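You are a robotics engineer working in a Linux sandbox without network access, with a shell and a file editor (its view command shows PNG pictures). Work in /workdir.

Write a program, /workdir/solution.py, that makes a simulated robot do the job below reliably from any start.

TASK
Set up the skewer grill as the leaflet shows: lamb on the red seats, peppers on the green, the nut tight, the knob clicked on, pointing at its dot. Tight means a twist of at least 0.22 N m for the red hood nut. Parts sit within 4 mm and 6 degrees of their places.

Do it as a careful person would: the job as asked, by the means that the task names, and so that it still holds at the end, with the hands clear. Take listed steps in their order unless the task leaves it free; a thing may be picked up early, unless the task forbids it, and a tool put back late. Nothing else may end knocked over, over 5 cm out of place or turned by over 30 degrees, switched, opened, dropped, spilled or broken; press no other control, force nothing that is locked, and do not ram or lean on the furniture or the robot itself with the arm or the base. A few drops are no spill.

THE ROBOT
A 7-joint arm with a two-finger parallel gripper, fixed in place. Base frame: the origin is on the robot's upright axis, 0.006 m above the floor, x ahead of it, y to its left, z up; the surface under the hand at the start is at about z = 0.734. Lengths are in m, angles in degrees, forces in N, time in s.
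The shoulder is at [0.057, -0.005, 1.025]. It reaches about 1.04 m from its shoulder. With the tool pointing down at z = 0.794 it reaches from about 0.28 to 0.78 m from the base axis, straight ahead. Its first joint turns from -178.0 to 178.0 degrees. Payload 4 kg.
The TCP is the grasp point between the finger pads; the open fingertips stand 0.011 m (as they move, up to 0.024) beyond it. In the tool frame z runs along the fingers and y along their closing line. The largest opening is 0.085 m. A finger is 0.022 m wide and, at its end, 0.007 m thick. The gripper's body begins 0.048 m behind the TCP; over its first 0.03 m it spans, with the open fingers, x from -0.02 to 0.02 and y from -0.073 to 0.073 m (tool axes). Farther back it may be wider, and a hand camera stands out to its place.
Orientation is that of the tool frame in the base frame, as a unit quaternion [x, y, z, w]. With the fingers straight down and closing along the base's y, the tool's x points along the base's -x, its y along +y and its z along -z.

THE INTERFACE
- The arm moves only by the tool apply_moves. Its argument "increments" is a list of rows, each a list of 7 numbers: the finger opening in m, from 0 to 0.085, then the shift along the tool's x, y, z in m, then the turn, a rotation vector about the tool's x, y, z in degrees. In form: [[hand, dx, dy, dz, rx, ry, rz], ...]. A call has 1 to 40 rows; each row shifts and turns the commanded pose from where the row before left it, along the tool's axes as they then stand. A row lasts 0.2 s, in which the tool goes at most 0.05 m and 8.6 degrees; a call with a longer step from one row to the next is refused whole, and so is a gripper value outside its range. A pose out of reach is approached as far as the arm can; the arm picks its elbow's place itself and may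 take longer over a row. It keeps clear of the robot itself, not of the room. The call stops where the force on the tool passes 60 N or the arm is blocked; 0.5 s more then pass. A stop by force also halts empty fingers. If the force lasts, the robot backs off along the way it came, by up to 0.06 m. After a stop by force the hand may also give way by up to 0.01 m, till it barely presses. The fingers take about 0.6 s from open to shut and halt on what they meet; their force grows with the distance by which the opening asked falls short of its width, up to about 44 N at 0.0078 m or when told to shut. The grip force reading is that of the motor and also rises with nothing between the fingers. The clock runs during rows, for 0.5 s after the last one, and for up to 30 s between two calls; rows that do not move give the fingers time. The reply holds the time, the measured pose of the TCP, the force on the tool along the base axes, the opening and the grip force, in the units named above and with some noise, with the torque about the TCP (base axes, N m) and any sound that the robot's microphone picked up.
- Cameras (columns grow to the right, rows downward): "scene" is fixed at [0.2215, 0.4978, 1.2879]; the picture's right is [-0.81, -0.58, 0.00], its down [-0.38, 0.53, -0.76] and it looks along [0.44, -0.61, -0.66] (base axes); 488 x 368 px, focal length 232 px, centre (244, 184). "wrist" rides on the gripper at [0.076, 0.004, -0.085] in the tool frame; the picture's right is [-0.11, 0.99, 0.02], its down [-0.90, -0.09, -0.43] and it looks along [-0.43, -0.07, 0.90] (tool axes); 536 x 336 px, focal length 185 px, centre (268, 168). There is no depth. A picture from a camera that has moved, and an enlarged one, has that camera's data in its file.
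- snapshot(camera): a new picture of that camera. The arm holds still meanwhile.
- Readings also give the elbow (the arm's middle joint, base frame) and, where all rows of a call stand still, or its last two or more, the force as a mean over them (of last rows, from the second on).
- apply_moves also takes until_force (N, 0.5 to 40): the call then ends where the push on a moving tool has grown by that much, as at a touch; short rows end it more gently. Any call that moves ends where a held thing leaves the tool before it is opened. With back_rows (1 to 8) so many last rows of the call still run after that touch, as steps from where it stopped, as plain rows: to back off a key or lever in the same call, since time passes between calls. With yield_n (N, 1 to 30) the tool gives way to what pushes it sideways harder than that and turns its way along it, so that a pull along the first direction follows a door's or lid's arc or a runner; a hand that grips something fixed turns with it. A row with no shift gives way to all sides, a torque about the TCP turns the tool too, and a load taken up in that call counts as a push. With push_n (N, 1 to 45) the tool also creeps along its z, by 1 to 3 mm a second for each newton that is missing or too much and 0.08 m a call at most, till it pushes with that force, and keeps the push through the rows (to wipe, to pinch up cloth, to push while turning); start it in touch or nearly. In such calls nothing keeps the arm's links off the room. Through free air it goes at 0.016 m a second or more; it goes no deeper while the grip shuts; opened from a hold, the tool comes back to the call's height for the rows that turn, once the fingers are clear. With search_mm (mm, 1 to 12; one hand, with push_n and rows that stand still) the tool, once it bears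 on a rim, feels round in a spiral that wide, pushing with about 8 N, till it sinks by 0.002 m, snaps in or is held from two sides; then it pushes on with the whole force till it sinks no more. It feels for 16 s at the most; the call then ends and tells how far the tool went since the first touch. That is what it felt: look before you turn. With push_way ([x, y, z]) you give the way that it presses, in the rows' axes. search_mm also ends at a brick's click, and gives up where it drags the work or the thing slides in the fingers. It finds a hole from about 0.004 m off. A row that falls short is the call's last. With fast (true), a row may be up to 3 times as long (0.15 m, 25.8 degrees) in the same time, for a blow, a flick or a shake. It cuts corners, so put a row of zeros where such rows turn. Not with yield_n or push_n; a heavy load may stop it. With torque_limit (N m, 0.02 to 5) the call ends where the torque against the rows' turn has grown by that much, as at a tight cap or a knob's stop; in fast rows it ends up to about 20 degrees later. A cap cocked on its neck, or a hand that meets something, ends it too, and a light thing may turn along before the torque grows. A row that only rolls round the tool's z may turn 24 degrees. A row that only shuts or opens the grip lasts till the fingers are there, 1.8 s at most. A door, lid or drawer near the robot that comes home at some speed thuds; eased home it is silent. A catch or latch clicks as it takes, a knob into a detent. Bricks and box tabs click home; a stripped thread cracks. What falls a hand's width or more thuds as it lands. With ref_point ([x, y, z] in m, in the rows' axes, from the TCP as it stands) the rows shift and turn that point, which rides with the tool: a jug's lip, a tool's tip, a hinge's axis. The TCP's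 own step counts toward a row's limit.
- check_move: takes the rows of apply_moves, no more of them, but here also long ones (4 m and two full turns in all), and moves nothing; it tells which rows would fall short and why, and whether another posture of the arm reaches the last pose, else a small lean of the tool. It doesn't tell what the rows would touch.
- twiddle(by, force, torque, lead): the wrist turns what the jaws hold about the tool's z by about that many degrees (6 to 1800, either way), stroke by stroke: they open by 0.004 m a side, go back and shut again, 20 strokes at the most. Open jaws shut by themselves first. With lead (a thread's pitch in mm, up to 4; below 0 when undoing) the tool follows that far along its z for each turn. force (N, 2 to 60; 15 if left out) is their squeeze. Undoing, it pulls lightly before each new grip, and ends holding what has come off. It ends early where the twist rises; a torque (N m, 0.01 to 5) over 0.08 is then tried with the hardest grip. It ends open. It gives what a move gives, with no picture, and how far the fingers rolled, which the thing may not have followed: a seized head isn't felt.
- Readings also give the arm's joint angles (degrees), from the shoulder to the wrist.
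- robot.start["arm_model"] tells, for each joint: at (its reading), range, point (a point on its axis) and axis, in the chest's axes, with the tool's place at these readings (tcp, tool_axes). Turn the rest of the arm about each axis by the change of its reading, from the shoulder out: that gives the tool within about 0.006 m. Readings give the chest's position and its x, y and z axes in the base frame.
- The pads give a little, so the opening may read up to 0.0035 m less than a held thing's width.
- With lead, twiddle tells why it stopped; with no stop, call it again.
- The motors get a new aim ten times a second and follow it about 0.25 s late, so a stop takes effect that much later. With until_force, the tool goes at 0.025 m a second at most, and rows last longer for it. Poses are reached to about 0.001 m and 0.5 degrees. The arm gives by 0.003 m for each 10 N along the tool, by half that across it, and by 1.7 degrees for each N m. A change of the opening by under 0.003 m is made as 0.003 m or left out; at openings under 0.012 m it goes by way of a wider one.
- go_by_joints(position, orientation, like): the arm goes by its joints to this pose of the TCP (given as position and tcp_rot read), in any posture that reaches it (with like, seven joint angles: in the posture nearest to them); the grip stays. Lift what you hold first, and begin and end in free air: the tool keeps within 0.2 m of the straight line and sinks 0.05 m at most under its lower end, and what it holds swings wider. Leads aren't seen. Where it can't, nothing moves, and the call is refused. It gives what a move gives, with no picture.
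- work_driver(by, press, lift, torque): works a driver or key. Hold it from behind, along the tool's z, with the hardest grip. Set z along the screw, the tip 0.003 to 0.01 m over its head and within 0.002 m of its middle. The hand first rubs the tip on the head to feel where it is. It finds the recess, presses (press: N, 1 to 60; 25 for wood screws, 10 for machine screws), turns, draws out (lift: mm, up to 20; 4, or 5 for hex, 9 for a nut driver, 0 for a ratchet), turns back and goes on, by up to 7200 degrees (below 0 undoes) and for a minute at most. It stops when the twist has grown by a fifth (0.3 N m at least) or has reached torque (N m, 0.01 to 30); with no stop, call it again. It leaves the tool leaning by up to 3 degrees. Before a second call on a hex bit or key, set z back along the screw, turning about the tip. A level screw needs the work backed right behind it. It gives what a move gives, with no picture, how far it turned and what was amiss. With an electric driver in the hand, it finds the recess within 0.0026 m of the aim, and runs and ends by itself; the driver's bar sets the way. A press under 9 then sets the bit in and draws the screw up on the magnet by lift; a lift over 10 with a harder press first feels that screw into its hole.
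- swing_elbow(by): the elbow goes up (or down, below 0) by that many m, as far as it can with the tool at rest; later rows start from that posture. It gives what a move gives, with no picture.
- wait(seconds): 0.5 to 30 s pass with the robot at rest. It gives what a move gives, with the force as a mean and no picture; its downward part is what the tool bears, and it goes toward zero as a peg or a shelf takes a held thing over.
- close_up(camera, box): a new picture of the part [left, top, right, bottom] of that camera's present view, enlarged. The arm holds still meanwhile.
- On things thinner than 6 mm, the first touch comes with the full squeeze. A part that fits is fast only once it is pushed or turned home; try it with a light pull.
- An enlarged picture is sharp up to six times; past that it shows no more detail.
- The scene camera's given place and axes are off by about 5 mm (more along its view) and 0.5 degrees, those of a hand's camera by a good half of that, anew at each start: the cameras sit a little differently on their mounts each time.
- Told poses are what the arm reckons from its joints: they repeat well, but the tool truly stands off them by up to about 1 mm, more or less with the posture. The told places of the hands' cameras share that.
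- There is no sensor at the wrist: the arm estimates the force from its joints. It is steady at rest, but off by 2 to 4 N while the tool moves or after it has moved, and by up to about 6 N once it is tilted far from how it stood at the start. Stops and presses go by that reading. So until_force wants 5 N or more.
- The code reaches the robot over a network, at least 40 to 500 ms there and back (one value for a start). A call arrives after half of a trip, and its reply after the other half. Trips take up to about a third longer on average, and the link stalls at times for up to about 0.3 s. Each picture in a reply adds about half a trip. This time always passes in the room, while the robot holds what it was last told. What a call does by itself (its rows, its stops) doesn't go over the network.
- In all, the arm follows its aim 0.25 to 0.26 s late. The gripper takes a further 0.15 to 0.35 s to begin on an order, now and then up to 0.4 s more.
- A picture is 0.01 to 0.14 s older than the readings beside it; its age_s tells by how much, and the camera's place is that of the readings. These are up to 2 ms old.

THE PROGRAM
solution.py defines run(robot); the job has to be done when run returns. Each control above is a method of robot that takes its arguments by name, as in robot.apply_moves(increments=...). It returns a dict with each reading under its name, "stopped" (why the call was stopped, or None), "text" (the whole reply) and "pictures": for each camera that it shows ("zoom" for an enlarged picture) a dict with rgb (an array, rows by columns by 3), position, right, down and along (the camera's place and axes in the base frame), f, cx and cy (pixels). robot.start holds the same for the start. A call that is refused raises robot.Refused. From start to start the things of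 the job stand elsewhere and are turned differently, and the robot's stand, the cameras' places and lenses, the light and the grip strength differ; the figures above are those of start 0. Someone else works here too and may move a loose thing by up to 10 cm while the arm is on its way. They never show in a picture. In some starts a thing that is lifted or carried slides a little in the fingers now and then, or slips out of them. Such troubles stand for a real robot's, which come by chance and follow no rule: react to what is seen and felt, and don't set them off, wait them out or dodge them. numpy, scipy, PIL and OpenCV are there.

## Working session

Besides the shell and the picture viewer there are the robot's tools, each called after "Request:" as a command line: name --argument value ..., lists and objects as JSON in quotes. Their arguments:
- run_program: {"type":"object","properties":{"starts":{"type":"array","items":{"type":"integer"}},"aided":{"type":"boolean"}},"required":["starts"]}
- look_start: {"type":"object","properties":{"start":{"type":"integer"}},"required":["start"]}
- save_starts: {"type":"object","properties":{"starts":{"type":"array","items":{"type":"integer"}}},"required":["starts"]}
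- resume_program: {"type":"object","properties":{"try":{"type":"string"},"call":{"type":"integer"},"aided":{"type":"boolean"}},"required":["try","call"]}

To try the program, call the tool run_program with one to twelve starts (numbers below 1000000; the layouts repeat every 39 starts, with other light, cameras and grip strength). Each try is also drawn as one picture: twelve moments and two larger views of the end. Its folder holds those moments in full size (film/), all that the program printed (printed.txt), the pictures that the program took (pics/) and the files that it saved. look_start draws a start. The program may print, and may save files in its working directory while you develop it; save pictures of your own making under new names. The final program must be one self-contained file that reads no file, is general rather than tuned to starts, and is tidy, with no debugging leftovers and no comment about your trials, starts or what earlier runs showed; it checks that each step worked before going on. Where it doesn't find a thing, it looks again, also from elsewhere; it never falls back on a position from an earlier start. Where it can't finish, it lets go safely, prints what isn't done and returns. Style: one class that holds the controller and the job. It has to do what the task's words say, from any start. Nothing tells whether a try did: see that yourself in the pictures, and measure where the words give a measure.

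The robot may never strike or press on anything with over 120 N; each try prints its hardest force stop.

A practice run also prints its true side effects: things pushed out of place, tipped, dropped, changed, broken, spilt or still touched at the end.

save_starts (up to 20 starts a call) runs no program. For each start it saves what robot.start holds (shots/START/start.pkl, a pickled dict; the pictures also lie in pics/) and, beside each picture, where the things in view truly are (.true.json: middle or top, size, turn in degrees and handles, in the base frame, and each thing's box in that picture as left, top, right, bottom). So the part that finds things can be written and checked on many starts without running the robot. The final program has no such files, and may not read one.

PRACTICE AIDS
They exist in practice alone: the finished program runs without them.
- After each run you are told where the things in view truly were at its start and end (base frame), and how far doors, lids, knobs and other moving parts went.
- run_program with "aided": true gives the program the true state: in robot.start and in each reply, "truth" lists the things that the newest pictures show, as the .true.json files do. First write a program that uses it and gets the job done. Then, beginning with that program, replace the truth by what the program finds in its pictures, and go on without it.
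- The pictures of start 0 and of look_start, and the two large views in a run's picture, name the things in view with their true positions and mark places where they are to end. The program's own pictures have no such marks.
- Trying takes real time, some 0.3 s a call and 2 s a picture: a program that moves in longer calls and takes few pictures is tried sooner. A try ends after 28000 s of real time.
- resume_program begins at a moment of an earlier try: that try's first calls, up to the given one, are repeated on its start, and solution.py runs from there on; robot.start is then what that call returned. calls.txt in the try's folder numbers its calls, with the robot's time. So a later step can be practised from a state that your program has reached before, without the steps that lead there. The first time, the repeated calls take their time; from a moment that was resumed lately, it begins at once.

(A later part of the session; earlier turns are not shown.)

```bash
cd /workdir && cat src/00_head.py src/10_geometry.py src/20_pictures.py
```

```text
"""Sets up the skewer grill: cups, guard, skewers, hood, then nut and knob.

Every part is found by fitting a model of its shape to several pictures of the
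hand camera, which is first calibrated on the grill. Grips and ways are planned
against a model of the hand and of all that was seen. Each step is checked by
sight or touch, and done again if it failed. Lengths are in metres and angles in
degrees; shapes are given at nominal size and scaled by the measured grill.
"""
import functools
import itertools
from types import SimpleNamespace as Record

import cv2
import numpy as np
from scipy import ndimage
from scipy.spatial.transform import Rotation

MM = 0.001
X, Y, Z = np.eye(3)
OPEN = 0.085
GREEN, RED, RED_OR_GREEN, YELLOW, VIVID, WARM, WOOD, PALE, DARK = range(9)
SQUARE = 20
TOUCH = 6
FINGER_ROOM = 0.006
REGRIP = 12
TABLE_HEIGHT = 0.74
LEVERS = np.array([3, 3, 2, 2, 1, 1, 0.5])


# ---------------------------------------------------------------- geometry

def changed(record, **fields):
    return Record(**{**vars(record), **fields})


def norm(v):
    return np.sqrt(np.sum(np.square(v), axis=-1))


def unit(v):
    return v / np.maximum(norm(v), 1e-12)[..., None]


def dot(a, b):
    return np.sum(a * b, axis=-1)


def apply(matrix, v):
    return np.einsum('...ij,...j->...i', matrix, v)


def transposed(matrix):
    return np.swapaxes(matrix, -1, -2)


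def wrap(angle):
    return (angle + 180) % 360 - 180


def rotation(vector):
    """Matrices of rotation vectors."""
    vector = np.asarray(vector, float)
    matrices = Rotation.from_rotvec(vector.reshape(-1, 3), degrees=True).as_matrix()
    return matrices.reshape(vector.shape + (3,))


def about(axis, angle):
    return rotation(axis * np.asarray(angle, float)[..., None])


def rotation_vector(matrix):
    return Rotation.from_matrix(matrix).as_rotvec(degrees=True)


def angle_between(a, b):
    return np.degrees(np.arccos(np.clip(dot(unit(a), unit(b)), -1, 1)))


def swing(a, b):
    """The shortest rotation that takes direction a to direction b."""
    return about(unit(np.cross(a, b)), angle_between(a, b))


def direction(azimuth, lean=90):
    """Unit vectors that lean from the upright towards an azimuth."""
    azimuth, lean = np.broadcast_arrays(np.radians(azimuth), np.radians(lean))
    return np.stack([np.sin(lean) * np.cos(azimuth), np.sin(lean) * np.sin(azimuth), np.cos(lean)], -1)


def azimuth_of(v):
    return np.degrees(np.arctan2(v[..., 1], v[..., 0]))


def frame(z, towards=(0.8, 0.59, 0.11)):
    """Axes with the given z, and with x as near as can be to 'towards'."""
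    z, towards = np.broadcast_arrays(unit(z), towards)
    y = unit(np.cross(z, towards))
    return np.stack([np.cross(y, z), y, z], -1)


def grid(*values):
    """All combinations of the values, one flat array for each."""
    return [g.ravel() for g in np.meshgrid(*values, indexing='ij')]


def box(centre, axes, half):
    return Record(centre=centre, axes=axes, half=np.array(half), round=False)


def cylinder(origin, axis, radius, low, high):
    return Record(centre=origin + axis * (low + high) / 2, axes=frame(axis),
                  half=np.array([radius, (high - low) / 2]), round=True)


def distance_to(solid, points):
    """Signed distance from points to a box or cylinder."""
    local = np.abs((points - solid.centre) @ solid.axes)
    if solid.round:
        local = np.stack([np.hypot(local[..., 0], local[..., 1]), local[..., 2]], -1)
    beyond = local - solid.half
    return norm(np.maximum(beyond, 0)) + np.minimum(beyond.max(-1), 0)


def clearance(balls, positions, axes, solids, enough=0.03):
    """For each pose, the gap between the solids and balls (x, y, z, radius) that ride on the pose."""
    gaps = np.full(len(positions), enough)
    cells = np.unique(np.floor(balls[:, :3] / 0.07 + 0.5), axis=0, return_inverse=True)[1].ravel()
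    for cell in range(cells.max() + 1):
        group = balls[cells == cell]
        middle = group[:, :3].mean(0)
        reach = np.max(norm(group[:, :3] - middle) + group[:, 3])
        middles = positions + axes @ middle
        for solid in solids:
            near = np.flatnonzero(distance_to(solid, middles) - reach < gaps)
            if len(near):
                points = positions[near, None] + group[:, :3] @ transposed(axes[near])
                gaps[near] = np.minimum(gaps[near], (distance_to(solid, points) - group[:, 3]).min(1))
    return gaps


def ball_row(start, end, radius):
    count = int(norm(np.subtract(end, start)) / max(radius, 0.005)) + 2
    return np.column_stack([np.linspace(start, end, count), np.full(count, radius)])


def fingertip(gap):
    """How far the fingertips stand beyond the TCP at an opening."""
    return np.sqrt(0.0572 ** 2 - (gap / 2 - 0.005) ** 2) - 0.0329


def finger_balls(gap):
    """The fingers and their links as balls in the tool frame."""
    tip, rows = fingertip(gap), []
    for side in (-1, 1):
        pad, back, joint, knuckle = side * (gap / 2 + np.array([0.0035, 0.010, 0.008, 0.025]))
        for x in (-1, -1 / 3, 1 / 3, 1):
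            rows.append(ball_row((x * 0.0078, pad, tip - 0.003), (x * 0.0078, pad, tip - 0.036), 0.0036))
        for x in (-1, 0, 1):
            rows += [ball_row((x * 0.004, back, tip - 0.011), (x * 0.004, back, tip - 0.04), 0.004),
                     ball_row((x * 0.013, joint, tip - 0.044), (x * 0.013, side * 0.013, -0.078), 0.007),
                     ball_row((x * 0.008, joint, tip - 0.044), (x * 0.008, knuckle, tip - 0.051), 0.007),
                     ball_row((x * 0.008, knuckle, tip - 0.051), (x * 0.008, side * 0.067, tip - 0.108), 0.007)]
    return np.vstack(rows)


def body_balls(camera_housing):
    """The palm, the wrist and what is mounted on them as balls in the tool frame."""
    rows = [ball_row((0, -0.015, -0.068), (0, 0.015, -0.068), 0.019),
            ball_row((0, -0.05, -0.095), (0, 0.05, -0.095), 0.02),
            ball_row((0, 0, -0.138), (0, 0, -0.31), 0.05),
            ball_row((0.04, 0, -0.15), camera_housing, 0.014),
            ball_row(camera_housing - 0.008 * Y, camera_housing + 0.008 * Y, 0.028),
            ball_row((0.072, -0.028, -0.198), (0.072, 0.028, -0.198), 0.033)]
    rows += [ball_row((-0.051, y, -0.112), (-0.051, y, -0.142), 0.017) for y in (-0.008, 0.008)]
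    return np.vstack(rows)


# ---------------------------------------------------------------- the arm

def link_motions(arm, joints):
    """Rotation and shift of each link against the arm's zero posture."""
    turned, shift, motions = np.eye(3), np.zeros(3), []
    for axis, point, angle in zip(arm.axis, arm.point, np.moveaxis(joints, -1, 0)):
        step = about(axis, angle)
        shift = shift + apply(turned, point - step @ point)
        turned = turned @ step
        motions.append((turned, shift))
    return motions


def upright_arm(model, chest):
    """The told arm model, brought to the zero posture and into the base frame."""
    arm = Record(axis=unit(np.array(model['axis'])), point=np.array(model['point']) + chest)
    axis, point = joint_lines(arm, -np.array(model['at']))
    turned, shift = link_motions(arm, -np.array(model['at']))[-1]
    limits = np.array(model['range'], float)
    limits[0] = -95, 88  # beyond this the arm comes near its stand's pole
    return Record(axis=axis, point=point, tcp=turned @ (np.array(model['tcp']) + chest) + shift,
                  tool=turned @ np.array(model['tool_axes']).T, limits=limits)


def forward(arm, joints):
    """TCP, tool axes, elbow and wrist at joint angles."""
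    motions = link_motions(arm, joints)
    elbow, wrist = (motions[j][0] @ arm.point[j] + motions[j][1] for j in (3, 5))
    turned, shift = motions[-1]
    return turned @ arm.tcp + shift, turned @ arm.tool, elbow, wrist


def joint_lines(arm, joints):
    """Direction of each joint's axis, and a point on it."""
    motions = link_motions(arm, joints)
    return (np.array([turned @ axis for (turned, _), axis in zip(motions, arm.axis)]),
            np.array([turned @ point + shift for (turned, shift), point in zip(motions, arm.point)]))


def arm_error(lines, zero_errors):
    """The rotation and shift by which the hand stands off its told pose, given the joints' zero errors."""
    turns = lines[0] * zero_errors[:, None]
    return rotation(turns.sum(0)), -np.radians(np.cross(turns, lines[1]).sum(0))


def inverse(arm, positions, axes, swivel):
    """Joint angles for tool poses with the third joint at 'swivel'; NaN where out of reach."""
    def wrist_at(angles):
        turned, shift = link_motions(arm, angles)[3]
        return turned @ arm.point[5] + shift

    wrist = positions + axes @ (arm.tool.T @ (arm.point[5] - arm.tcp))
    upper, lower = arm.point[[3, 5], 2] - arm.point[[1, 3], 2]
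    span = wrist - np.append(arm.point[0, :2], arm.point[1, 2])
    shoulder = wrist - span
    joints = np.zeros((len(wrist), 4))
    joints[:, 2] = swivel
    length = norm(span)
    for _ in range(6):
        cosine = (length ** 2 - upper ** 2 - lower ** 2) / (2 * upper * lower)
        joints[:, 3] = np.degrees(np.arccos(np.clip(cosine, -1, 1)))
        reached = wrist_at(joints) - shoulder
        ahead, aside = reached[:, 0], reached[:, 1]
        wanted = np.sqrt(np.maximum(norm(span[:, :2]) ** 2 - aside ** 2, 0))
        joints[:, 1] += np.degrees(np.arctan2(wanted, span[:, 2]) - np.arctan2(ahead, reached[:, 2]))
        length = length + norm(span) - norm(reached)
    joints[:, 0] = wrap(azimuth_of(span) - azimuth_of(wrist_at(joints) - shoulder))
    rest = transposed(link_motions(arm, joints)[3][0]) @ axes @ arm.tool.T
    hand = np.degrees([-np.arctan2(rest[:, 1, 2], rest[:, 0, 2]), np.arccos(np.clip(rest[:, 2, 2], -1, 1)),
                       -np.arctan2(rest[:, 2, 1], -rest[:, 2, 0])]).T
    missed = norm(wrist_at(joints) - wrist) > 0.002
    return np.where(missed[:, None], np.nan, np.hstack([joints, hand]))


def postures(arm, positions, axes):
    """Joint angles (postures x poses x 7) for several elbow places and both ways of the wrist."""
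    joints = np.array([inverse(arm, positions, axes, swivel) for swivel in (0, -30, 30, -60, 60)])
    flipped = joints * [1, 1, 1, 1, 1, -1, 1] + [0, 0, 0, 0, 180, 0, 180]
    return np.concatenate([joints, wrap(flipped)])


def strain(arm, joints):
    """How awkward postures are; infinite at the joints' ends."""
    room = np.minimum(joints - arm.limits[:, 0], arm.limits[:, 1] - joints)
    room[..., 3] = np.minimum(room[..., 3], (joints[..., 3] - 12) / 2)
    cost = (np.sum(np.maximum(1 - room / 22, 0) ** 2, -1) * 3 + np.abs(joints[..., 2]) / 100
            + np.maximum(1 - np.abs(joints[..., 5]) / 25, 0) * 3)
    return np.where(np.all(room > 5, -1), cost, np.inf)


# ---------------------------------------------------------------- pictures

def project(view, points):
    """Pixel (column, row) and depth of points."""
    local = (points - view.eye) @ view.axes
    depth = np.maximum(local[..., 2], 0.005)
    return view.middle + view.f * local[..., :2] / depth[..., None], depth


def rays(view, pixels):
    slopes = (np.asarray(pixels, float) - view.middle) / view.f
    return unit(np.concatenate([slopes, np.ones_like(slopes[..., :1])], -1) @ view.axes.T)


def on_level(view, pixels, height):
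    """Where the rays of pixels meet a level plane."""
    way = rays(view, pixels)
    return view.eye + way * ((height - view.eye[2]) / np.minimum(way[..., 2], -0.05))[..., None]


def corrected(view, errors):
    """A view whose camera is set right for the errors: its own shift (mm) and turn, and the joints' zeros."""
    turned, shift = arm_error(view.lines, errors[6:])
    return changed(view, eye=turned @ (view.told_eye + view.told_axes @ errors[:3] * MM) + shift,
                   axes=turned @ view.told_axes @ rotation(errors[3:6]))


def view_of(picture, lines):
    return Record(rgb=np.float32(picture['rgb']), f=picture['f'], lines=lines,
                  middle=np.array([picture['cx'], picture['cy']]) - 0.5, told_eye=np.array(picture['position']),
                  told_axes=np.array([picture[key] for key in ('right', 'down', 'along')]).T)


def outside_balls(view, centres, radii):
    """Mask of the pixels that no ball covers."""
    mask = np.pad(np.ones(np.subtract(view.rgb.shape[:2], 2), np.float32), 1)
    ways = centres - view.eye
    rims = centres[:, None] + (direction(np.arange(0, 360, 30)) @ transposed(frame(ways))) * radii[:, None, None]
    pixels, depth = project(view, rims)
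    for polygon in pixels[depth.min(1) > 0.01]:
        cv2.fillConvexPoly(mask, np.round(polygon).astype(np.int32), 0)
    return mask


def joined(tiles, axis):
    """Tiles put side by side, their exposures matched at the seams."""
    gains = [1.0]
    for a, b in itertools.pairwise(tiles):
        gains.append(gains[-1] * np.median((np.take(a, [-2, -1], axis).mean((axis, 2)) + 1)
                                           / (np.take(b, [0, 1], axis).mean((axis, 2)) + 1)))
    return np.concatenate([tile * np.float32(gain / max(gains)) for tile, gain in zip(tiles, gains)], axis)


def sample(image, pixels):
    """Values of an image between its pixels; zero outside."""
    flat = pixels.reshape(-1, 2).astype(np.float32)
    padded = np.pad(flat, ((0, 256 - len(flat) % 256), (0, 0))).reshape(-1, 256, 2)
    values = cv2.remap(image, padded, None, cv2.INTER_LINEAR).reshape((-1,) + image.shape[2:])
    return values[:len(flat)].reshape(pixels.shape[:-1] + image.shape[2:])


def edge_field(image, blur):
    """Edges as vectors: twice their normal's angle, and their squared slope against the noise."""
    smooth = cv2.GaussianBlur(image, (0, 0), blur)
    dx, dy = (cv2.Scharr(smooth, cv2.CV_32F, *order, scale=1 / 32) for order in ((1, 0), (0, 1)))
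    field = np.dstack([np.sum(dx * dx - dy * dy, -1), np.sum(2 * dx * dy, -1)])
    return field / np.float32(9 * np.percentile(norm(field[::4, ::4]), 35) + (0.004 / blur) ** 2)


def prepare(view):
    view.tones = np.sqrt(np.float32(view.rgb) / 255 + np.float32(0.03))
    view.edges = edge_field(view.tones, 0.9)
    view.fields = {}
    return view


def soft_edges(view, blur):
    """Edge directions at a blur (pixels), of about unit length wherever an edge is distinct."""
    level = max(round(2 * np.log2(blur)), 0)
    if level not in view.fields:
        blur = 2 ** (level / 2)
        field = edge_field(view.tones, max(0.9, blur / 2))
        power = norm(field)
        field = field / (power + 1 + 0.3 * cv2.blur(power, (int(5 * blur) | 1,) * 2))[..., None]
        view.fields[level] = cv2.GaussianBlur(field, (0, 0), blur * 0.6) * view.free[..., None]
    return view.fields[level]



def ramp(value, zero, one):
    return np.clip((value - zero) / (one - zero), 0, 1)


def hue_and_chroma(rgb):
    red, green, blue = np.moveaxis(rgb / rgb.sum(-1, keepdims=True), -1, 0)
    a, b = red - (green + blue) / 2, (green - blue) * 0.866
    return np.degrees(np.arctan2(b, a)), np.hypot(a, b)


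def palette_of(view, table_points):
    """The colour cast, taken from the grey table, and the colour of the wooden board."""
    pixels = project(view, table_points)[0]
    rgb = sample(cv2.blur(view.rgb, (3, 3)), pixels)[sample(view.free, pixels) > 0.9] + 3
    rgb = rgb[rgb.max(1) <= max(250, np.percentile(rgb.max(1), 50))]
    white = np.median(rgb / rgb.mean(1, keepdims=True), 0)
    hue, chroma = hue_and_chroma(rgb / white)
    wooden = (chroma > 0.1) & (hue > 0) & (hue < 55)
    return Record(white=white, wood_hue=np.median(np.append(hue[wooden], 28)),
                  wood_chroma=np.median(np.append(chroma[wooden], 0.18)))


def classify(view, palette):
    """How well each pixel fits each of the colours GREEN to DARK, from 0 to 1."""
    rgb = (cv2.GaussianBlur(view.rgb, (0, 0), 0.8) + 3) / palette.white
    hue, chroma = hue_and_chroma(rgb)
    light = rgb.mean(-1) / np.percentile(rgb.mean(-1), 70)
    tinted, from_wood = ramp(chroma, 0.05, 0.12), hue - palette.wood_hue
    vivid = ramp(chroma - palette.wood_chroma, 0.03, 0.11) * ramp(np.abs(hue - 15), 55, 45)
    green = tinted * ramp(np.abs(hue - 120), 55, 40)
    red = np.maximum(tinted * ramp(from_wood, -6, -13) * ramp(hue, -55, -40), vivid * ramp(hue, 32, 24))
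    view.colours = cv2.GaussianBlur(np.float32(np.dstack([
        green, red, np.maximum(green, red), vivid * ramp(hue, 25, 33), vivid,
        ramp(chroma, 0.08, 0.22) * ramp(np.abs(hue - 20), 45, 30),
        tinted * (1 - vivid) * ramp(np.abs(from_wood), 13, 7),
        ramp(chroma, 0.2, 0.06) * ramp(light, 0.2, 0.4), ramp(light, 0.8, 0.3)])), (0, 0), 0.8)
    return view
```

```bash
cd /workdir && cat src/30_shapes.py src/35_parts.py src/40_fit.py
```

```text
# ---------------------------------------------------------------- shapes and their outlines

def turned(profile, at=(0, 0, 0), drawn='creases'):
    """A piece turned about z. Its profile (radius, height; mm) runs with the material to its left.

    'drawn' tells which edges pictures show: all 'creases', the 'contour' alone, or None.
    """
    profile = np.array(profile) * MM
    along = unit(np.diff(profile, axis=0))
    radius, low, high = profile[:, 0].max(), profile[:, 1].min(), profile[:, 1].max()
    return Record(profile=profile, normals=along[:, ::-1] * [1, -1], at=np.array(at) * MM, drawn=drawn,
                  bounds=np.array([(-radius, -radius, low), (radius, radius, high)]))


def block(low, high, drawn='creases'):
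    """A box-shaped piece between two corners (mm)."""
    half = np.subtract(high, low) * MM / 2
    return Record(profile=None, at=np.add(high, low) * MM / 2, drawn=drawn, bounds=np.array([-half, half]))


def stroke(start, end, outward, spacing):
    count = max(int(norm(end - start) / spacing + 0.5), 0)
    points = start + np.outer((np.arange(count) + 0.5) / max(count, 1), end - start)
    return np.hstack([points, np.tile(np.append(unit(end - start), outward), (count, 1))])


def piece_edges(piece, eye, spacing):
    """Rows of point, tangent and outward normal along a piece's creases and silhouette."""
    rows = [np.zeros((0, 9))]
    if piece.profile is None:
        for i, (a, b) in itertools.product(range(3), itertools.product((-1, 1), repeat=2)):
            corner, along = np.roll([0, a, b], i), np.roll([1, 0, 0], i)
            rows.append(stroke(*np.array([corner - along, corner + along]) * piece.bounds[1], corner, spacing))
        return np.vstack(rows)
    for start, end, normal in zip(piece.profile, piece.profile[1:], piece.normals):
        across = normal[0] * norm(eye[:2])
        offset = normal @ start - normal[1] * eye[2]
        if abs(offset) < across:
            for side in (-1, 1):
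                plane = np.array([direction(azimuth_of(eye) + side * np.degrees(np.arccos(offset / across))), Z])
                rows.append(stroke(start @ plane, end @ plane, normal @ plane, spacing))
    for (radius, height), before, after in zip(piece.profile[1:], piece.normals, piece.normals[1:]):
        if before @ after < 0.9:
            out = direction(np.linspace(0, 360, max(int(6.3 * radius / spacing), 6), endpoint=False))
            lean = unit(before + after)
            rows.append(np.hstack([radius * out + height * Z, np.cross(Z, out), lean[0] * out + lean[1] * Z]))
    return np.vstack(rows)


def hidden_by(piece, points, eye, behind=0.0):
    """Whether a piece stands between the eye and points, or at most 'behind' them."""
    start, way = points - piece.at, unit(eye - points)
    steps = (piece.bounds[:, None] - start) / (way + 1e-12)
    enters, leaves = steps.min(0).max(1), steps.max(0).min(1)
    hidden = (enters < leaves) & (leaves > -behind)
    if piece.profile is None or not hidden.any():
        return hidden
    start, way = start[hidden], way[hidden]
    first, span = piece.profile[:-1, None], np.diff(piece.profile, axis=0)[:, None]
    radial, axial = piece.normals.T[..., None]
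    offset = dot(piece.normals[:, None], first) - axial * start[:, 2]
    a = radial ** 2 * dot(way[:, :2], way[:, :2]) - (axial * way[:, 2]) ** 2
    b = radial ** 2 * dot(way[:, :2], start[:, :2]) + offset * axial * way[:, 2]
    c = radial ** 2 * dot(start[:, :2], start[:, :2]) - offset ** 2
    root = np.sqrt(np.maximum(b * b - a * c, 0))
    steps = np.array([-b - root, -b + root]) / (a + 1e-15)
    hits = start + steps[..., None] * way
    hits = np.stack([norm(hits[..., :2]), hits[..., 2]], -1) - first
    miss = norm(hits - span * np.clip(dot(hits, span) / dot(span, span), 0, 1)[..., None])
    hidden[hidden] = np.any((miss < 1e-6) & (steps > -behind), (0, 1))
    return hidden


def outline(shape, eye, spacing):
    """Points and tangents of a shape's edges that are seen from an eye in its own frame."""
    def lifted(edges):
        return edges[:, :3] + 0.2 * MM * edges[:, 6:]

    rows = []
    for piece in shape:
        if piece.drawn:
            edges = piece_edges(piece, eye - piece.at, spacing) + np.append(piece.at, np.zeros(6))
            rows.append(edges[~hidden_by(piece, lifted(edges), eye, 1.0)] if piece.drawn == 'contour' else edges)
    rows = np.vstack(rows)
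    for piece in shape:
        rows = rows[~hidden_by(piece, lifted(rows), eye)]
    return rows[:, :3], rows[:, 3:6]


# ---------------------------------------------------------------- the things of the job

def band(colour, radius, heights, count=6, lean=90, at=(0, 0, 0)):
    """Spots of a colour round the z axis, as rows of point, normal and colour."""
    azimuth, height = grid(turns(count), heights)
    azimuth = azimuth + 37 * height
    points = (radius * direction(azimuth) + np.outer(height, Z) + at) * MM
    return np.column_stack([points, direction(azimuth, lean), np.full(len(points), colour)])


def patch(colour, xs, ys, height):
    """Spots of a colour on a level face."""
    return np.column_stack(grid(np.multiply(xs, MM), np.multiply(ys, MM), height * MM, 0, 0, 1, colour))


def turns(count):
    return np.arange(count) * 360 / count


def rod(radius, low, high, **options):
    return turned([(0, low), (radius, low), (radius, high), (0, high)], **options)


def tube(inner, outer, low, high):
    return turned([(outer - 1, low), (outer, low), (outer, high), (inner, high), (inner, low), (outer - 1, low)])


def kind_of(**traits):
    """A kind of thing: its shape and coloured spots for the eye, its hull (mm) for the planner."""
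    defaults = dict(paint=np.zeros((0, 7)), hull=[], blocks=[], round=True, freedom=np.ones(6), count=1, rests=[])
    return Record(**{**defaults, **traits})


def grip(width, height, pitch, depth, cost=0.0, spin=0, final=True):
    """A grip across a part's axis at a height, the fingertips 'depth' beyond that point (mm).

    A positive pitch swings the part's foot towards the camera. A grip that is not 'final'
    serves only to lay the part down where it can be gripped better.
    """
    return Record(width=width * MM, height=height * MM, depth=depth * MM, cost=cost, final=final,
                  tool=about(Z, spin) @ about(Y, 180 - pitch))


def low_grip(width, height, pitch, lowest, **options):
    """A grip whose fingertips reach down to the height 'lowest'."""
    depth = (height - lowest - 11 * abs(np.sin(np.radians(pitch)))) / np.cos(np.radians(pitch))
    return grip(width, height, pitch, depth, **options)


def handle_grip(pitch, beyond):
    """A grip on a skewer's handle whose fingertips reach 'beyond' its axis."""
    sine, cosine = np.abs(np.sin(np.radians(pitch))), np.cos(np.radians(pitch))
    final = 35 <= pitch <= 60
    return grip(13, 134 - 9 * cosine, pitch, (beyond - 11 * abs(cosine)) / sine, final=final,
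                cost=(12 - beyond) / 4 + (abs(pitch - 48) / 15 if final else 0))


def skewer(name, seat_colour, food, handle_colour):
    return kind_of(
        name=name, colours=[seat_colour, VIVID], seat_colour=seat_colour, count=3, size=0.05, spacing=1.2 * MM, middle=70 * MM * Z,
        shape=[turned([(0, 0), (2.5, 5), (2.5, 119)], drawn='contour'), rod(18, 30, 111, drawn=None),
               turned([(0, 118), (5.5, 118), (6.5, 120), (6.5, 148), (5.5, 150), (0, 150)], drawn='contour')],
        paint=np.vstack(food + [band(handle_colour, 5, [121, 126, 131, 137, 143, 148]),
                                band(handle_colour, 3, [149], 3, 0)]),
        hull=[(3, 0, 31), (17, 31, 110), (6.5, 110, 150)], entry=27,
        grips=[handle_grip(pitch, beyond) for pitch in (37, 48, 59) for beyond in (8.5, 12)]
        + [handle_grip(pitch * side, 8) for pitch in (50, 70, 90, 110, 130) for side in (-1, 1) if pitch * side != 50]
        + [grip(13, 134, pitch, 12) for pitch in (-25, 0, 25)])


SEATS = 64 * direction(np.arange(30, 360, 60))
GRILL = kind_of(
    name='grill', size=0.08, round=False, freedom=(1, 1, 1, 0, 0, 1), spacing=3 * MM, middle=45 * MM * Z,
    shape=[turned([(22, 40), (29, 40), (29, 46.2), (28.2, 47), (23, 47), (20.8, 44.8), (20.8, 40), (22, 40)],
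                  seat, 'contour') for seat in SEATS]
    + [turned([(0, 41), (22, 41), (22, 50), (14, 50), (14, 199), (3.9, 199), (3.9, 226), (0, 226)], drawn=None)],
    paint=np.vstack([band(RED_OR_GREEN, 25, [46], 8, 0, seat) for seat in SEATS]
                    + [band(PALE, 8, [42], 3, 0, seat) for seat in SEATS]
                    + [patch(DARK, [110, 128, 144], [-38, -12, 12, 38], 30)]),
    hull=[(98, 0, 40), (93, 40, 47), (14, 47, 199), (4, 199, 228)], blocks=[((88, -44, 0), (150, 44, 30))])
GRILL_DETAILS = [rod(4, 199.5, 227, drawn='contour'), rod(97.5, 0, 39.5, drawn=None),
                 block((90, -44, 29.4), (150, 44, 29.5), 'contour'), rod(3, 30, 42, at=(127, 0, 0), drawn='contour'),
                 rod(3, 30, 30.1, at=(102.5, 0, 0), drawn='contour')]
BOARD = kind_of(
    name='board', size=0.15, round=False, freedom=(1, 1, 0, 0, 0, 1), spacing=4 * MM, middle=np.array([-127, 0, 10]) * MM,
    shape=[block((-287, -140, 9.9), (33, 140, 10), 'contour'), block((-20, -132, 10.5), (20, 132, 38))]
    + [rod(2.8, 38.3, 38.4, at=(0, y, 0), drawn='contour') for y in np.arange(-112.5, 113, 45)],
    paint=patch(WOOD, [-280, -265, -200, -130, -60, 0, 27], [-134, -120, -45, 45, 120, 134], 10),
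    blocks=[((-287, -140, 0), (33, 140, 10)), ((-20, -132, 0), (20, 132, 38))])
TABLE = kind_of(
    name='table', size=0.5, round=False, freedom=(1, 1, 0, 0, 0, 1), spacing=20 * MM, middle=np.zeros(3),
    shape=[block((-470, -600, -0.1), (400, 600, 0), 'contour')],
    blocks=[((-470, -1200, -40), (400, 600, 0)), ((-1500, 605, -700), (600, 700, 1500)),
            ((400, -1200, -700), (500, 700, 1500))])
LEAFLET = kind_of(
    name='leaflet', size=0.15, round=False, freedom=(1, 1, 0, 0, 0, 1), spacing=12 * MM, middle=150 * MM * Z, lean=30.8,
    shape=[block((-0.1, y, 7), (0, y + 0.1, 272), 'contour') for y in np.arange(-205, 206, 102.5)]
    + [block((-0.1, -205, z), (0, 205, z + 0.1), 'contour') for z in (7, 139.5, 272)]
    + [block((1, -214, 0), (1.1, 214, 303.5), 'contour')],
    blocks=[((0, -215, 0), (20, 215, 305))])
CUP = kind_of(
    name='cup', size=0.018, count=6, spacing=2 * MM, middle=15 * MM * Z,
    shape=[turned([(0, 0), (20, 0), (23, 24), (19.7, 24), (16.9, 3.5), (7.1, 3.5), (7.1, 29), (5.7, 29),
                   (3.2, 20), (3.2, 4), (0, 4)])],
    grips=[low_grip(46, 23, pitch, lowest, cost=abs(pitch) / 30 + (lowest - 9.5) / 3)
           for pitch in (-30, -18, 0, 18, 30) for lowest in (9.5, 12)]
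    + [grip(46, 20, pitch, 10, cost=2, final=False) for pitch in (-140, -90, -45, 45, 90, 140, 180)],
    entry=8, hull=[(23, 0, 25), (7, 25, 31)], step=3, sure=0.52,
    rests=[(0, 15, [0], [0]), (24, 14, turns(6), [0]), (83, 22, turns(18), [0]), (163, 15, turns(6), [0])])
GUARD = kind_of(
    name='guard', size=0.06, spacing=3 * MM, middle=65 * MM * Z, shape=[tube(23, 26, 0, 130)],
    grips=[grip(52, 104, pitch * side, 11, cost=abs(pitch - 50) / 30) for pitch in (40, 52, 65, 80) for side in (-1, 1)]
    + [grip(52, 65, 90, 11, final=False), grip(52, 118, 0, 10, final=False)],
    entry=188, hull=[(26, 0, 130)], step=5, sure=0.52, rests=[(0, 65, [0], [0]), (90, 26, turns(18) / 2, [0])])
HOOD = kind_of(
    name='hood', size=0.08, spacing=3 * MM, middle=15 * MM * Z,
    shape=[turned([(85, 0), (88, 0), (88, 13), (86, 15), (18, 15), (18, 30), (4.6, 30), (4.6, 11), (85, 11), (85, 0)])],
    grips=[low_grip(36, 26, pitch, 17, cost=abs(pitch) / 8) for pitch in (-24, -12, 0, 12, 24)],
    entry=40, hull=[(88, 0, 15), (18, 15, 30)], step=5, sure=0.48, rests=[(0, 15, [0], [0]), (180, 15, [0], [0])])
LAMB = skewer('lamb skewer', RED, [band(RED, 12, [35, 42, 49, 64, 70, 76, 90, 98, 106]), band(PALE, 13, [56.5, 82.5], 8)], VIVID)
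PEPPER = skewer('pepper skewer', GREEN, [band(GREEN, 13, [35, 40, 65, 71, 97, 105]), band(YELLOW, 13, [55.5, 86.5], 10),
                                         band(PALE, 13, [46, 77.5])], GREEN)
NUT = kind_of(
    name='nut', colours=[RED], size=0.014, spacing=1.5 * MM, middle=11 * MM * Z,
    shape=[turned([(0, 0), (16.3, 0), (16.3, 18), (13, 20.5), (7, 21.7), (0, 22)], drawn='contour')],
    paint=np.vstack([band(RED, 14, [2, 16], 10), band(RED, 8, [20], 5, 0), band(RED, 11, [0], 5, 180)]),
    grips=[low_grip(33, 12, pitch, lowest, cost=lowest / 3 + abs(pitch) / 20, final=not pitch and lowest < 5)
           for pitch in (-45, -20, 0, 20, 45) for lowest in (3, 11)]
    + [grip(33, 10, pitch, 5, cost=3, final=False) for pitch in (-135, -90, 90, 135)],
    entry=0, hull=[(17, 0, 22)], step=1.5, sure=0.66,
    rests=[(0, 11, [0], [0]), (28, 14, turns(6), [0]), (90, 17, turns(16), [0]), (180, 11, [0], [0])])
KNOB = kind_of(
    name='knob', colours=[VIVID, WOOD], size=0.014, round=False, spacing=1.5 * MM, middle=11 * MM * Z,
    shape=[turned([(0, 0), (16, 0), (16, 11), (14, 13), (0, 13)], drawn='contour'),
           block((-14.5, -5.5, 10), (14.5, 5.5, 26), 'contour'), block((2.2, -1.6, 26.3), (13.2, 1.6, 26.4), 'contour')],
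    paint=np.vstack([band(WARM, 14, [2, 10], 8), patch(WARM, np.arange(-11, -3), 0, 26),
                     patch(PALE, np.arange(4, 12), 0, 26), band(WARM, 11, [0], 5, 180)]),
    grips=[low_grip(11, 22, pitch, 14, cost=abs(pitch) / 20, spin=spin) for pitch in (-28, -16, 0, 16, 28) for spin in (0, 180)],
    entry=12, hull=[(16, 0, 26)], step=1.5, sure=0.6,
    rests=[(0, 11, [0], turns(24)), (28, 14, turns(6), turns(18)), (100, 15, turns(12), turns(12)),
           (180, 15, [0], turns(12) / 2)])


# ---------------------------------------------------------------- fitting shapes to pictures

def thing(kind, origin, axes, scale):
    return Record(kind=kind, origin=origin, axes=axes, scale=scale, score=0.0)


def in_room(part, points):
    return part.origin + part.scale * np.asarray(points) @ part.axes.T


def in_part(part, points):
    return (points - part.origin) @ part.axes / part.scale


def unhidden(view, points, others):
    """Whether points are behind none of the other things."""
    seen = np.ones(len(points), bool)
    for other in others:
        local, eye = in_part(other, points), in_part(other, view.eye)
        for piece in other.kind.shape:
            seen &= ~hidden_by(piece, local, eye, -2 * MM)
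    return seen


def trace(view, part, others=()):
    """A part's outline in a view: its points, their pixels and normals, and which are in sight."""
    points, tangents = outline(part.kind.shape, in_part(part, view.eye), part.kind.spacing)
    pixels, ahead = (project(view, in_room(part, p))[0] for p in (points, points + 1e-5 * tangents))
    seen = (sample(view.free, pixels) > 0.9) & unhidden(view, in_room(part, points), others)
    return points, pixels, unit(ahead - pixels)[:, ::-1] * [1, -1], seen


def doubled(normals):
    return np.stack([normals[..., 0] ** 2 - normals[..., 1] ** 2, 2 * normals[..., 0] * normals[..., 1]], -1)


def pixels_per_metre(view, point):
    return view.f / max(project(view, point)[1], 0.06)


def nearest_edges(view, pixels, normals, reach):
    """Along each normal, the offset (pixels) to the likeliest edge within reach, and its weight."""
    offsets = np.arange(-np.ceil(reach) - 1, np.ceil(reach) + 1.1, 0.5)
    field = sample(view.edges, pixels[:, None] + offsets[:, None] * normals[:, None])
    slope = np.sqrt(np.maximum(dot(field, doubled(normals)[:, None]) - 0.6 * norm(field), 0) / 0.4)
    left, here, right = slope[:, :-2], slope[:, 1:-1], slope[:, 2:]
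    merit = ((here > left) & (here >= right)) * here / (here + 3) * np.exp(-(offsets[1:-1] / reach) ** 2)
    best = np.arange(len(pixels)), merit.argmax(1)
    fine = 0.25 * (right - left)[best] / np.maximum((2 * here - left - right)[best], 1e-6)
    return offsets[1:-1][best[1]] + np.clip(fine, -0.5, 0.5), (merit[best] > 0) * here[best] ** 2 / (here[best] ** 2 + 3)


def edge_targets(views, part, reach, others):
    """For each view: outline points, normals, where along them the edges lie, and the tolerance."""
    targets = []
    for view in views:
        points, pixels, normals, seen = trace(view, part, others)
        points, pixels, normals = points[seen], pixels[seen], normals[seen]
        span = np.clip(reach * pixels_per_metre(view, part.origin), 1.5, 25)
        offsets, weights = nearest_edges(view, pixels, normals, span)
        targets.append(Record(view=view, points=points, normals=normals, weights=weights, span=span,
                              places=dot(pixels, normals) + offsets))
    return targets


def solve(targets, locate, spread, value):
    """Robust least squares for values, each about 'spread' from zero, that put outlines on edges."""
    def misses(trial):
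        return np.concatenate([(dot(locate(trial, t.view, t.points), t.normals) - t.places) * 3 / t.span
                               for t in targets] + [trial / spread])

    trust = np.concatenate([t.weights for t in targets])
    miss = misses(value)
    slopes = np.array([(misses(value + step) - miss) / step.sum() for step in np.diag(spread * 1e-4)]).T
    change = np.zeros(len(value))
    for _ in range(5):
        now = miss + slopes @ change
        weights = np.ones(len(miss))
        weights[:len(trust)] = trust / (1 + (now[:len(trust)] / 1.5) ** 2) ** 2
        weighted = slopes.T * weights
        change -= np.linalg.solve(weighted @ slopes, weighted @ now)
    return value + change


def edge_score(views, part, others=()):
    """The share of a part's outline that lies on edges; much of it out of sight counts against it."""
    total = count = 0
    for view in views:
        _, pixels, normals, seen = trace(view, part, others)
        span = max(0.7 * MM * pixels_per_metre(view, part.origin), 1.0)
        offsets, weights = nearest_edges(view, pixels[seen], normals[seen], 1.5 * span)
        total += np.sum(weights * np.exp(-0.5 * (offsets / span) ** 2))
        count += seen.sum() + 0.03 * len(seen)
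    return total / max(count, 1)
```

```bash
cd /workdir && cat src/45_search.py
```

```text
# ---------------------------------------------------------------- finding things

def middle_of(part):
    return in_room(part, part.kind.middle)


def placed(kind, middle, axes, scale):
    return thing(kind, middle - scale * axes @ kind.middle, axes, scale)


def hull_balls(part):
    """Balls that fill a part."""
    rows = []
    for radius, low, high in np.array(part.kind.hull) * MM:
        size = min(radius, (high - low) / 2)
        ring = direction(np.linspace(0, 360, int(9 * (radius - size) / size) + 1, endpoint=False))
        rows += [ball_row(out + (low + size) * Z, out + (high - size) * Z, size) for out in ring * (radius - size)]
    balls = np.unique(np.vstack(rows).round(6), axis=0)
    return np.column_stack([in_room(part, balls[:, :3]), balls[:, 3] * part.scale])


def solids_of(part):
    size = MM * part.scale
    return ([cylinder(part.origin, part.axes[:, 2], *np.multiply(row, size)) for row in part.kind.hull]
            + [box(in_room(part, np.add(low, high) * MM / 2), part.axes, np.subtract(high, low) * size / 2)
               for low, high in part.kind.blocks])


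def within(view, points, border=0):
    pixels = project(view, points)[0]
    return np.all((pixels > border) & (pixels < np.array(view.free.shape[::-1]) - border), -1)


def distinct(scores, places, apart, count):
    """Indices of the best-scored places that lie apart from each other."""
    left, chosen = np.argsort(-scores), []
    while len(left) and len(chosen) < count:
        chosen.append(left[0])
        left = left[norm(places[left] - places[left[0]]) > apart]
    return np.array(chosen, int)


def thinned_outlines(views, part, others=(), most=80):
    """For each view, some outline points (from the part's middle) and their doubled normals."""
    outlines = []
    for view in views:
        points, _, normals, _ = trace(view, part)
        keep = np.flatnonzero(unhidden(view, in_room(part, points), others))
        keep = keep[np.linspace(0, len(keep) - 1, most * len(keep) // max(len(points), 1)).astype(int)]
        outlines.append((view, (points[keep] - part.kind.middle) * part.scale, doubled(normals[keep]) / most))
    return outlines


def outline_scores(outlines, middles, axes, blur):
    """For each pose, how well outlines lie on the edges, these blurred by so many mm."""
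    total = count = np.zeros(len(middles))
    for view, points, normals in outlines:
        pixels = project(view, middles[:, None] + points @ transposed(axes))[0]
        field = sample(soft_edges(view, blur * MM * pixels_per_metre(view, middles[0])), pixels)
        total = total + np.einsum('ijk,jk->i', field, normals)
        count = count + sample(view.free, pixels) @ norm(normals)
    return total / (count + 0.4)


def paint_scores(views, kind, scale, middles, axes):
    """For each pose, the share of a kind's coloured spots that the pictures bear out."""
    points = middles[:, None] + scale * (kind.paint[:, :3] - kind.middle) @ transposed(axes)
    total, count = np.zeros((2, len(middles)))
    for view in views if len(kind.paint) else ():
        seen = np.flatnonzero(within(view, middles, -100))
        column, row = np.clip(np.rint(project(view, points[seen])[0]).astype(int).T, 0,
                              np.reshape(view.free.shape[::-1], (2, 1, 1)) - 1)
        facing = kind.paint[:, 3:6] @ apply(transposed(axes[seen]), unit(view.eye - middles[seen])).T
        weights = ramp(facing, -0.3, 0) * view.free[row, column]
        total[seen] += np.sum(weights * view.colours[row, column, kind.paint[:, 6:].astype(int)], 0)
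        count[seen] += weights.sum(0)
    return total / (count + 0.15 * len(kind.paint) + 0.01)


def climb(kind, merit, middles, axes, spread, rounds, basis=np.eye(3)):
    """Poses bettered by random steps; each round keeps so many and steps by that share of 'spread'."""
    random = np.random.default_rng(0)
    scores = merit(middles, axes, 1)
    for count, share in rounds:
        pointers = np.hstack([axes[..., 2], axes[..., 0] * (not kind.round)]) * kind.size
        best = distinct(scores, np.hstack([middles, pointers]), 1.5 * share * spread[0] * MM, count)
        steps = random.normal(size=(len(best), 1000 // len(best), 6)) * spread * share
        steps[:, 0] = 0
        middles = (middles[best, None] + steps[..., :3] @ basis.T * MM).reshape(-1, 3)
        turns, axis = steps[..., 3:] @ basis.T, axes[best, None, :, 2] * kind.round
        axes = (rotation(turns - axis * dot(turns, axis)[..., None]) @ axes[best, None]).reshape(-1, 3, 3)
        scores = merit(middles, axes, share)
    best = scores.argmax()
    return middles[best], axes[best], scores[best]


def leeway(kind, shift):
    """Shifts (mm) and turns that move a kind's outline by about 'shift', as far as it is free to."""
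    return np.repeat([shift, np.degrees(shift * MM / kind.size)], 3) * kind.freedom


def refine(views, part, others=(), spread=None, basis=np.eye(3)):
    """A part fitted to the pictures, by shifts (mm) and turns of about 'spread' along the basis."""
    if not views:
        return changed(part, score=0.0)
    kind, scale = part.kind, part.scale
    spread = leeway(kind, 3) if spread is None else np.array(spread)
    outlines = thinned_outlines(views, part, others, 120)

    def merit(middles, axes, share):
        return (outline_scores(outlines, middles, axes, max(0.7 * spread[0] * share, 0.7))
                + 0.5 * paint_scores(views, kind, scale, middles, axes))

    def posed(value):
        return placed(kind, middle + basis @ value[:3] * MM, rotation(basis @ value[3:]) @ axes, scale)

    middle, axes, _ = climb(kind, merit, middle_of(part)[None], part.axes[None], spread,
                            ((1, 1), (10, 0.7), (8, 0.5), (5, 0.35), (3, 0.2)), basis)
    value = np.zeros(6)
    for reach in (1.5, 1, 1):
        value = solve(edge_targets(views, posed(value), reach * MM, others),
                      lambda trial, view, points: project(view, in_room(posed(trial), points))[0],
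                      np.maximum(spread / 10, 1e-3), value)
    return changed(posed(value), score=edge_score(views, posed(value), others))


def by_colour(views, kind, scale, middles, table, tries=12000):
    """The pose above the table, near one of the likely middles, that best bears out a kind's colours."""
    def merit(middles, axes, _):
        lowest = np.min(middles[:, 2:] + axes[:, 2] @ ends.T, 1)
        return paint_scores(views, kind, scale, middles, axes) - 20 * np.maximum(table - lowest, 0)

    ends = scale * (np.vstack([kind.paint[:, :3], np.zeros(3)]) - kind.middle)
    random = np.random.default_rng(0)
    axes = frame(random.normal(size=(tries, 3)) * random.choice([0.1, 9, 9], (tries, 1)) * kind.freedom[3] + Z)
    middle, axes, score = climb(kind, merit, random.choice(middles, tries), axes @ about(Z, random.uniform(0, 360, tries)),
                                leeway(kind, max(4, 80 * kind.size)),
                                ((100, 1), (60, 1), (40, 0.8), (25, 0.7), (15, 0.5), (10, 0.4), (5, 0.3), (3, 0.2)))
    return changed(placed(kind, middle, axes, scale), score=score)


def blob_scores(views, points, colours, size):
    """How much each point looks like the middle of a patch of these colours and this size."""
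    total = count = 0
    for view in views:
        mask, width = view.colours[..., colours].max(-1) * view.free, size * view.f / view.distance
        blobs = cv2.GaussianBlur(mask, (0, 0), 0.2 * width) - 0.6 * cv2.blur(mask, (int(2.5 * width),) * 2)
        pixels = project(view, points)[0]
        total, count = total + sample(blobs, pixels), count + sample(view.free, pixels)
    return total / (count + 0.7)


def covered(view, part):
    """A view in which the pixels of a part tell nothing of colours any more."""
    mask = np.zeros(view.free.shape, np.uint8)
    for radius, low, high in part.kind.hull:
        rims = np.vstack([radius * direction(np.arange(0, 360, 20)) + z * Z for z in (low, high)])
        cv2.fillConvexPoly(mask, cv2.convexHull(np.int32(np.rint(project(view, in_room(part, rims * MM))[0]))), 1)
    return changed(view, colours=np.where(mask[..., None], np.float32(0.25), view.colours))


def by_edges(views, kind, scale, spots, poses, step, count):
    """The likeliest poses of a kind, searched in steps (mm) over squares whose middles are 'spots'."""
    shifts = np.column_stack(grid(*[(np.arange(SQUARE) - (SQUARE - 1) / 2) * step * MM] * 2, 0))
    found = []
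    for spot, (axes, offset) in itertools.product(spots, poses):
        middles, showing = spot + offset + shifts, best_views(views, spot + offset)
        outlines = thinned_outlines(showing, placed(kind, spot + offset, axes, scale))
        scores = (outline_scores(outlines, middles, axes, 0.6 * step)
                  + 0.5 * paint_scores(showing, kind, scale, middles, np.tile(axes, (len(middles), 1, 1))))
        found += [changed(placed(kind, middles[i], axes, scale), score=scores[i])
                  for i in distinct(scores, shifts, 0.03, 3)]
    return [found[i] for i in distinct(np.array([part.score for part in found]),
                                       np.array([middle_of(part) for part in found]), 0.02, count)]


def best_views(views, point, count=4):
    showing = [view for view in views if sample(view.free, project(view, point)[0]) > 0.5]
    return sorted(showing, key=lambda view: norm(view.eye - point))[:count]


def spread_over(centre, radius, step, heights=0):
    """Points of a grid over a disc, at heights above it."""
    along = np.arange(-(radius // step), radius // step + 1) * step
    points = np.column_stack(grid(along, along, heights))
    return centre + points[norm(points[:, :2]) <= radius]


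def clash(part, other):
    """How deep two things reach into each other."""
    balls = hull_balls(part)
    return max(np.max(balls[:, 3] - distance_to(solid, balls[:, :3])) for solid in solids_of(other))


def chosen(candidates, known, count, least):
    """The best candidates, upright ones rather, that stand clear of each other and of the known things."""
    kept = []
    for part in sorted(candidates, key=lambda part: -part.score * (7 + part.axes[2, 2] * bool(part.kind.rests))):
        if part.score > least and len(kept) < count and all(clash(part, other) < 12 * MM for other in known + kept):
            kept.append(part)
    return kept


def likely_middles(views, kind, centre, radius, known):
    """Free places whose colours suit a kind, their scores, and the views without the known things."""
    points = spread_over(centre, radius, 0.008, np.arange(0.012, 0.02 + kind.middle[2] * 1.1, 0.008))
    for other in known:
        views = [covered(view, other) for view in views] if len(other.kind.paint) else views
    scores = blob_scores(views, points, kind.colours, 0.03)
    points, scores = points[scores > 0.25], scores[scores > 0.25]
    free = np.all([distance_to(solid, points) > 3 * MM for other in known for solid in solids_of(other)], 0)
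    return points[free], scores[free], views


def find_skewers(views, kind, scale, centre, radius, known, count):
    found = []
    for _ in range(count + 2):
        middles, _, masked = likely_middles(views, kind, centre, radius, known + found)
        if not len(middles) or len(chosen(found, known, count, 0.42)) == count:
            break
        part = by_colour(masked, kind, scale, middles, centre[2])
        found.append(refine(best_views(views, middle_of(part)), part, known + chosen(found, known, count, 0.42)))
        found[-1].score *= ramp(part.score, 0.2, 0.5)
    return chosen(found, known, count, 0.36)


def find_parts(views, kind, scale, centre, radius, known, count):
    """Up to 'count' things of a kind that lie on a disc of the table, apart from the known things."""
    if not kind.rests:
        return find_skewers(views, kind, scale, centre, radius, known, count)
    spots = spread_over(centre, radius + SQUARE * kind.step * MM / 2, SQUARE * kind.step * MM)
    if len(kind.paint):
        middles, scores, _ = likely_middles(views, kind, centre, radius, known)
        spots = middles[distinct(scores, middles, 0.03, 4)] * (X + Y) + centre * Z
    found = []
    for lean, height, azimuths, spins in kind.rests:
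        sure = chosen(found, known, count, kind.sure)
        if len(sure) == count:
            break
        poses = [(about(Z, azimuth) @ about(Y, lean) @ about(Z, spin), (height + under) * MM * scale * Z)
                 for azimuth, spin, under in itertools.product(azimuths, spins, (5,) if lean else (0, 10))]
        for part in by_edges(views, kind, scale, spots, poses, kind.step, count + 12):
            if all(clash(part, other) < 14 * MM for other in known + sure):
                showing = best_views(views, middle_of(part))
                part = refine(showing, refine(showing, part, known, leeway(kind, 4)), known)
                found.append(part)
    return chosen(found, known, count, 0.8 * kind.sure)


def find_grill(views, centre, radius, scale):
    """The likeliest pose of the grill by its coloured seats and dark control box."""
    points = spread_over(centre, radius, 0.01, GRILL.middle[2])
    spots = points[distinct(blob_scores(views, points, [RED_OR_GREEN], 0.3), points, 0.09, 6)]
    rough = max((by_colour(views, GRILL, scale, spread_over(spot, 0.06, 0.003), -np.inf) for spot in spots),
                key=lambda part: part.score)
    axes = about(Z, turns(6)) @ rough.axes
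    scores = paint_scores(views, GRILL, scale, np.tile(middle_of(rough), (6, 1)), axes)
    return changed(rough, axes=axes[scores.argmax()], score=scores.max())


def calibrate(sightings, grill):
    """The errors of camera and joints, and the grill, from pairs of a view and the grill as fitted to it alone."""
    def posed(value):
        return thing(GRILL, grill.origin + value[13:16] * MM, about(Z, value[16]) @ grill.axes, grill.scale + value[17])

    targets = [edge_targets([view], seen, MM, ())[0] for view, seen in sightings]
    spread = np.array([3] * 3 + [0.3] * 3 + [0.1] * 7 + [30] * 3 + [10, 0.1]) / 3
    value = np.zeros(18)
    for slack in (100, 10, 3, 1, 1):
        value = solve([changed(target, span=target.span * slack) for target in targets],
                      lambda trial, view, points: project(corrected(view, trial[:13]), in_room(posed(trial), points))[0],
                      spread * slack, value)
    return value[:13], posed(value)


def find_board(views, centre, scale):
    points = spread_over(centre, 0.5, 0.01)
    spot = points[blob_scores(views, points, [WOOD], 0.28).argmax()]
    poses = [(axes, BOARD.middle * Z * scale) for axes in about(Z, turns(90))]
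    showing = best_views(views, spot, 6)
    return max((refine(showing, refine(showing, part, (), leeway(BOARD, 6)))
                for part in by_edges(views, BOARD, scale, [spot], poses, 9, 5)), key=lambda part: part.score)


def find_leaflet(views, centre):
    leaning = about(Z, np.arange(-48, 49, 6)) @ about(Y, LEAFLET.lean)
    rough = by_edges(views, LEAFLET, 1.0, spread_over(centre + 0.25 * X, 0.25, 0.16),
                     [(axes, axes @ LEAFLET.middle) for axes in leaning], 8, 6)
    return max((refine(views, part, (), leeway(LEAFLET, 8)) for part in rough), key=lambda part: part.score)


def find_table(views, leaflet):
    poses = [(axes, np.zeros(3)) for axes in about(Z, azimuth_of(leaflet.axes[:, 0]) + np.arange(-20, 20.1, 0.7))]
    return max((refine(views, part, (), leeway(TABLE, 8)) for part in by_edges(views, TABLE, 1.0, [leaflet.origin], poses, 9, 4)),
               key=lambda part: part.score)
```

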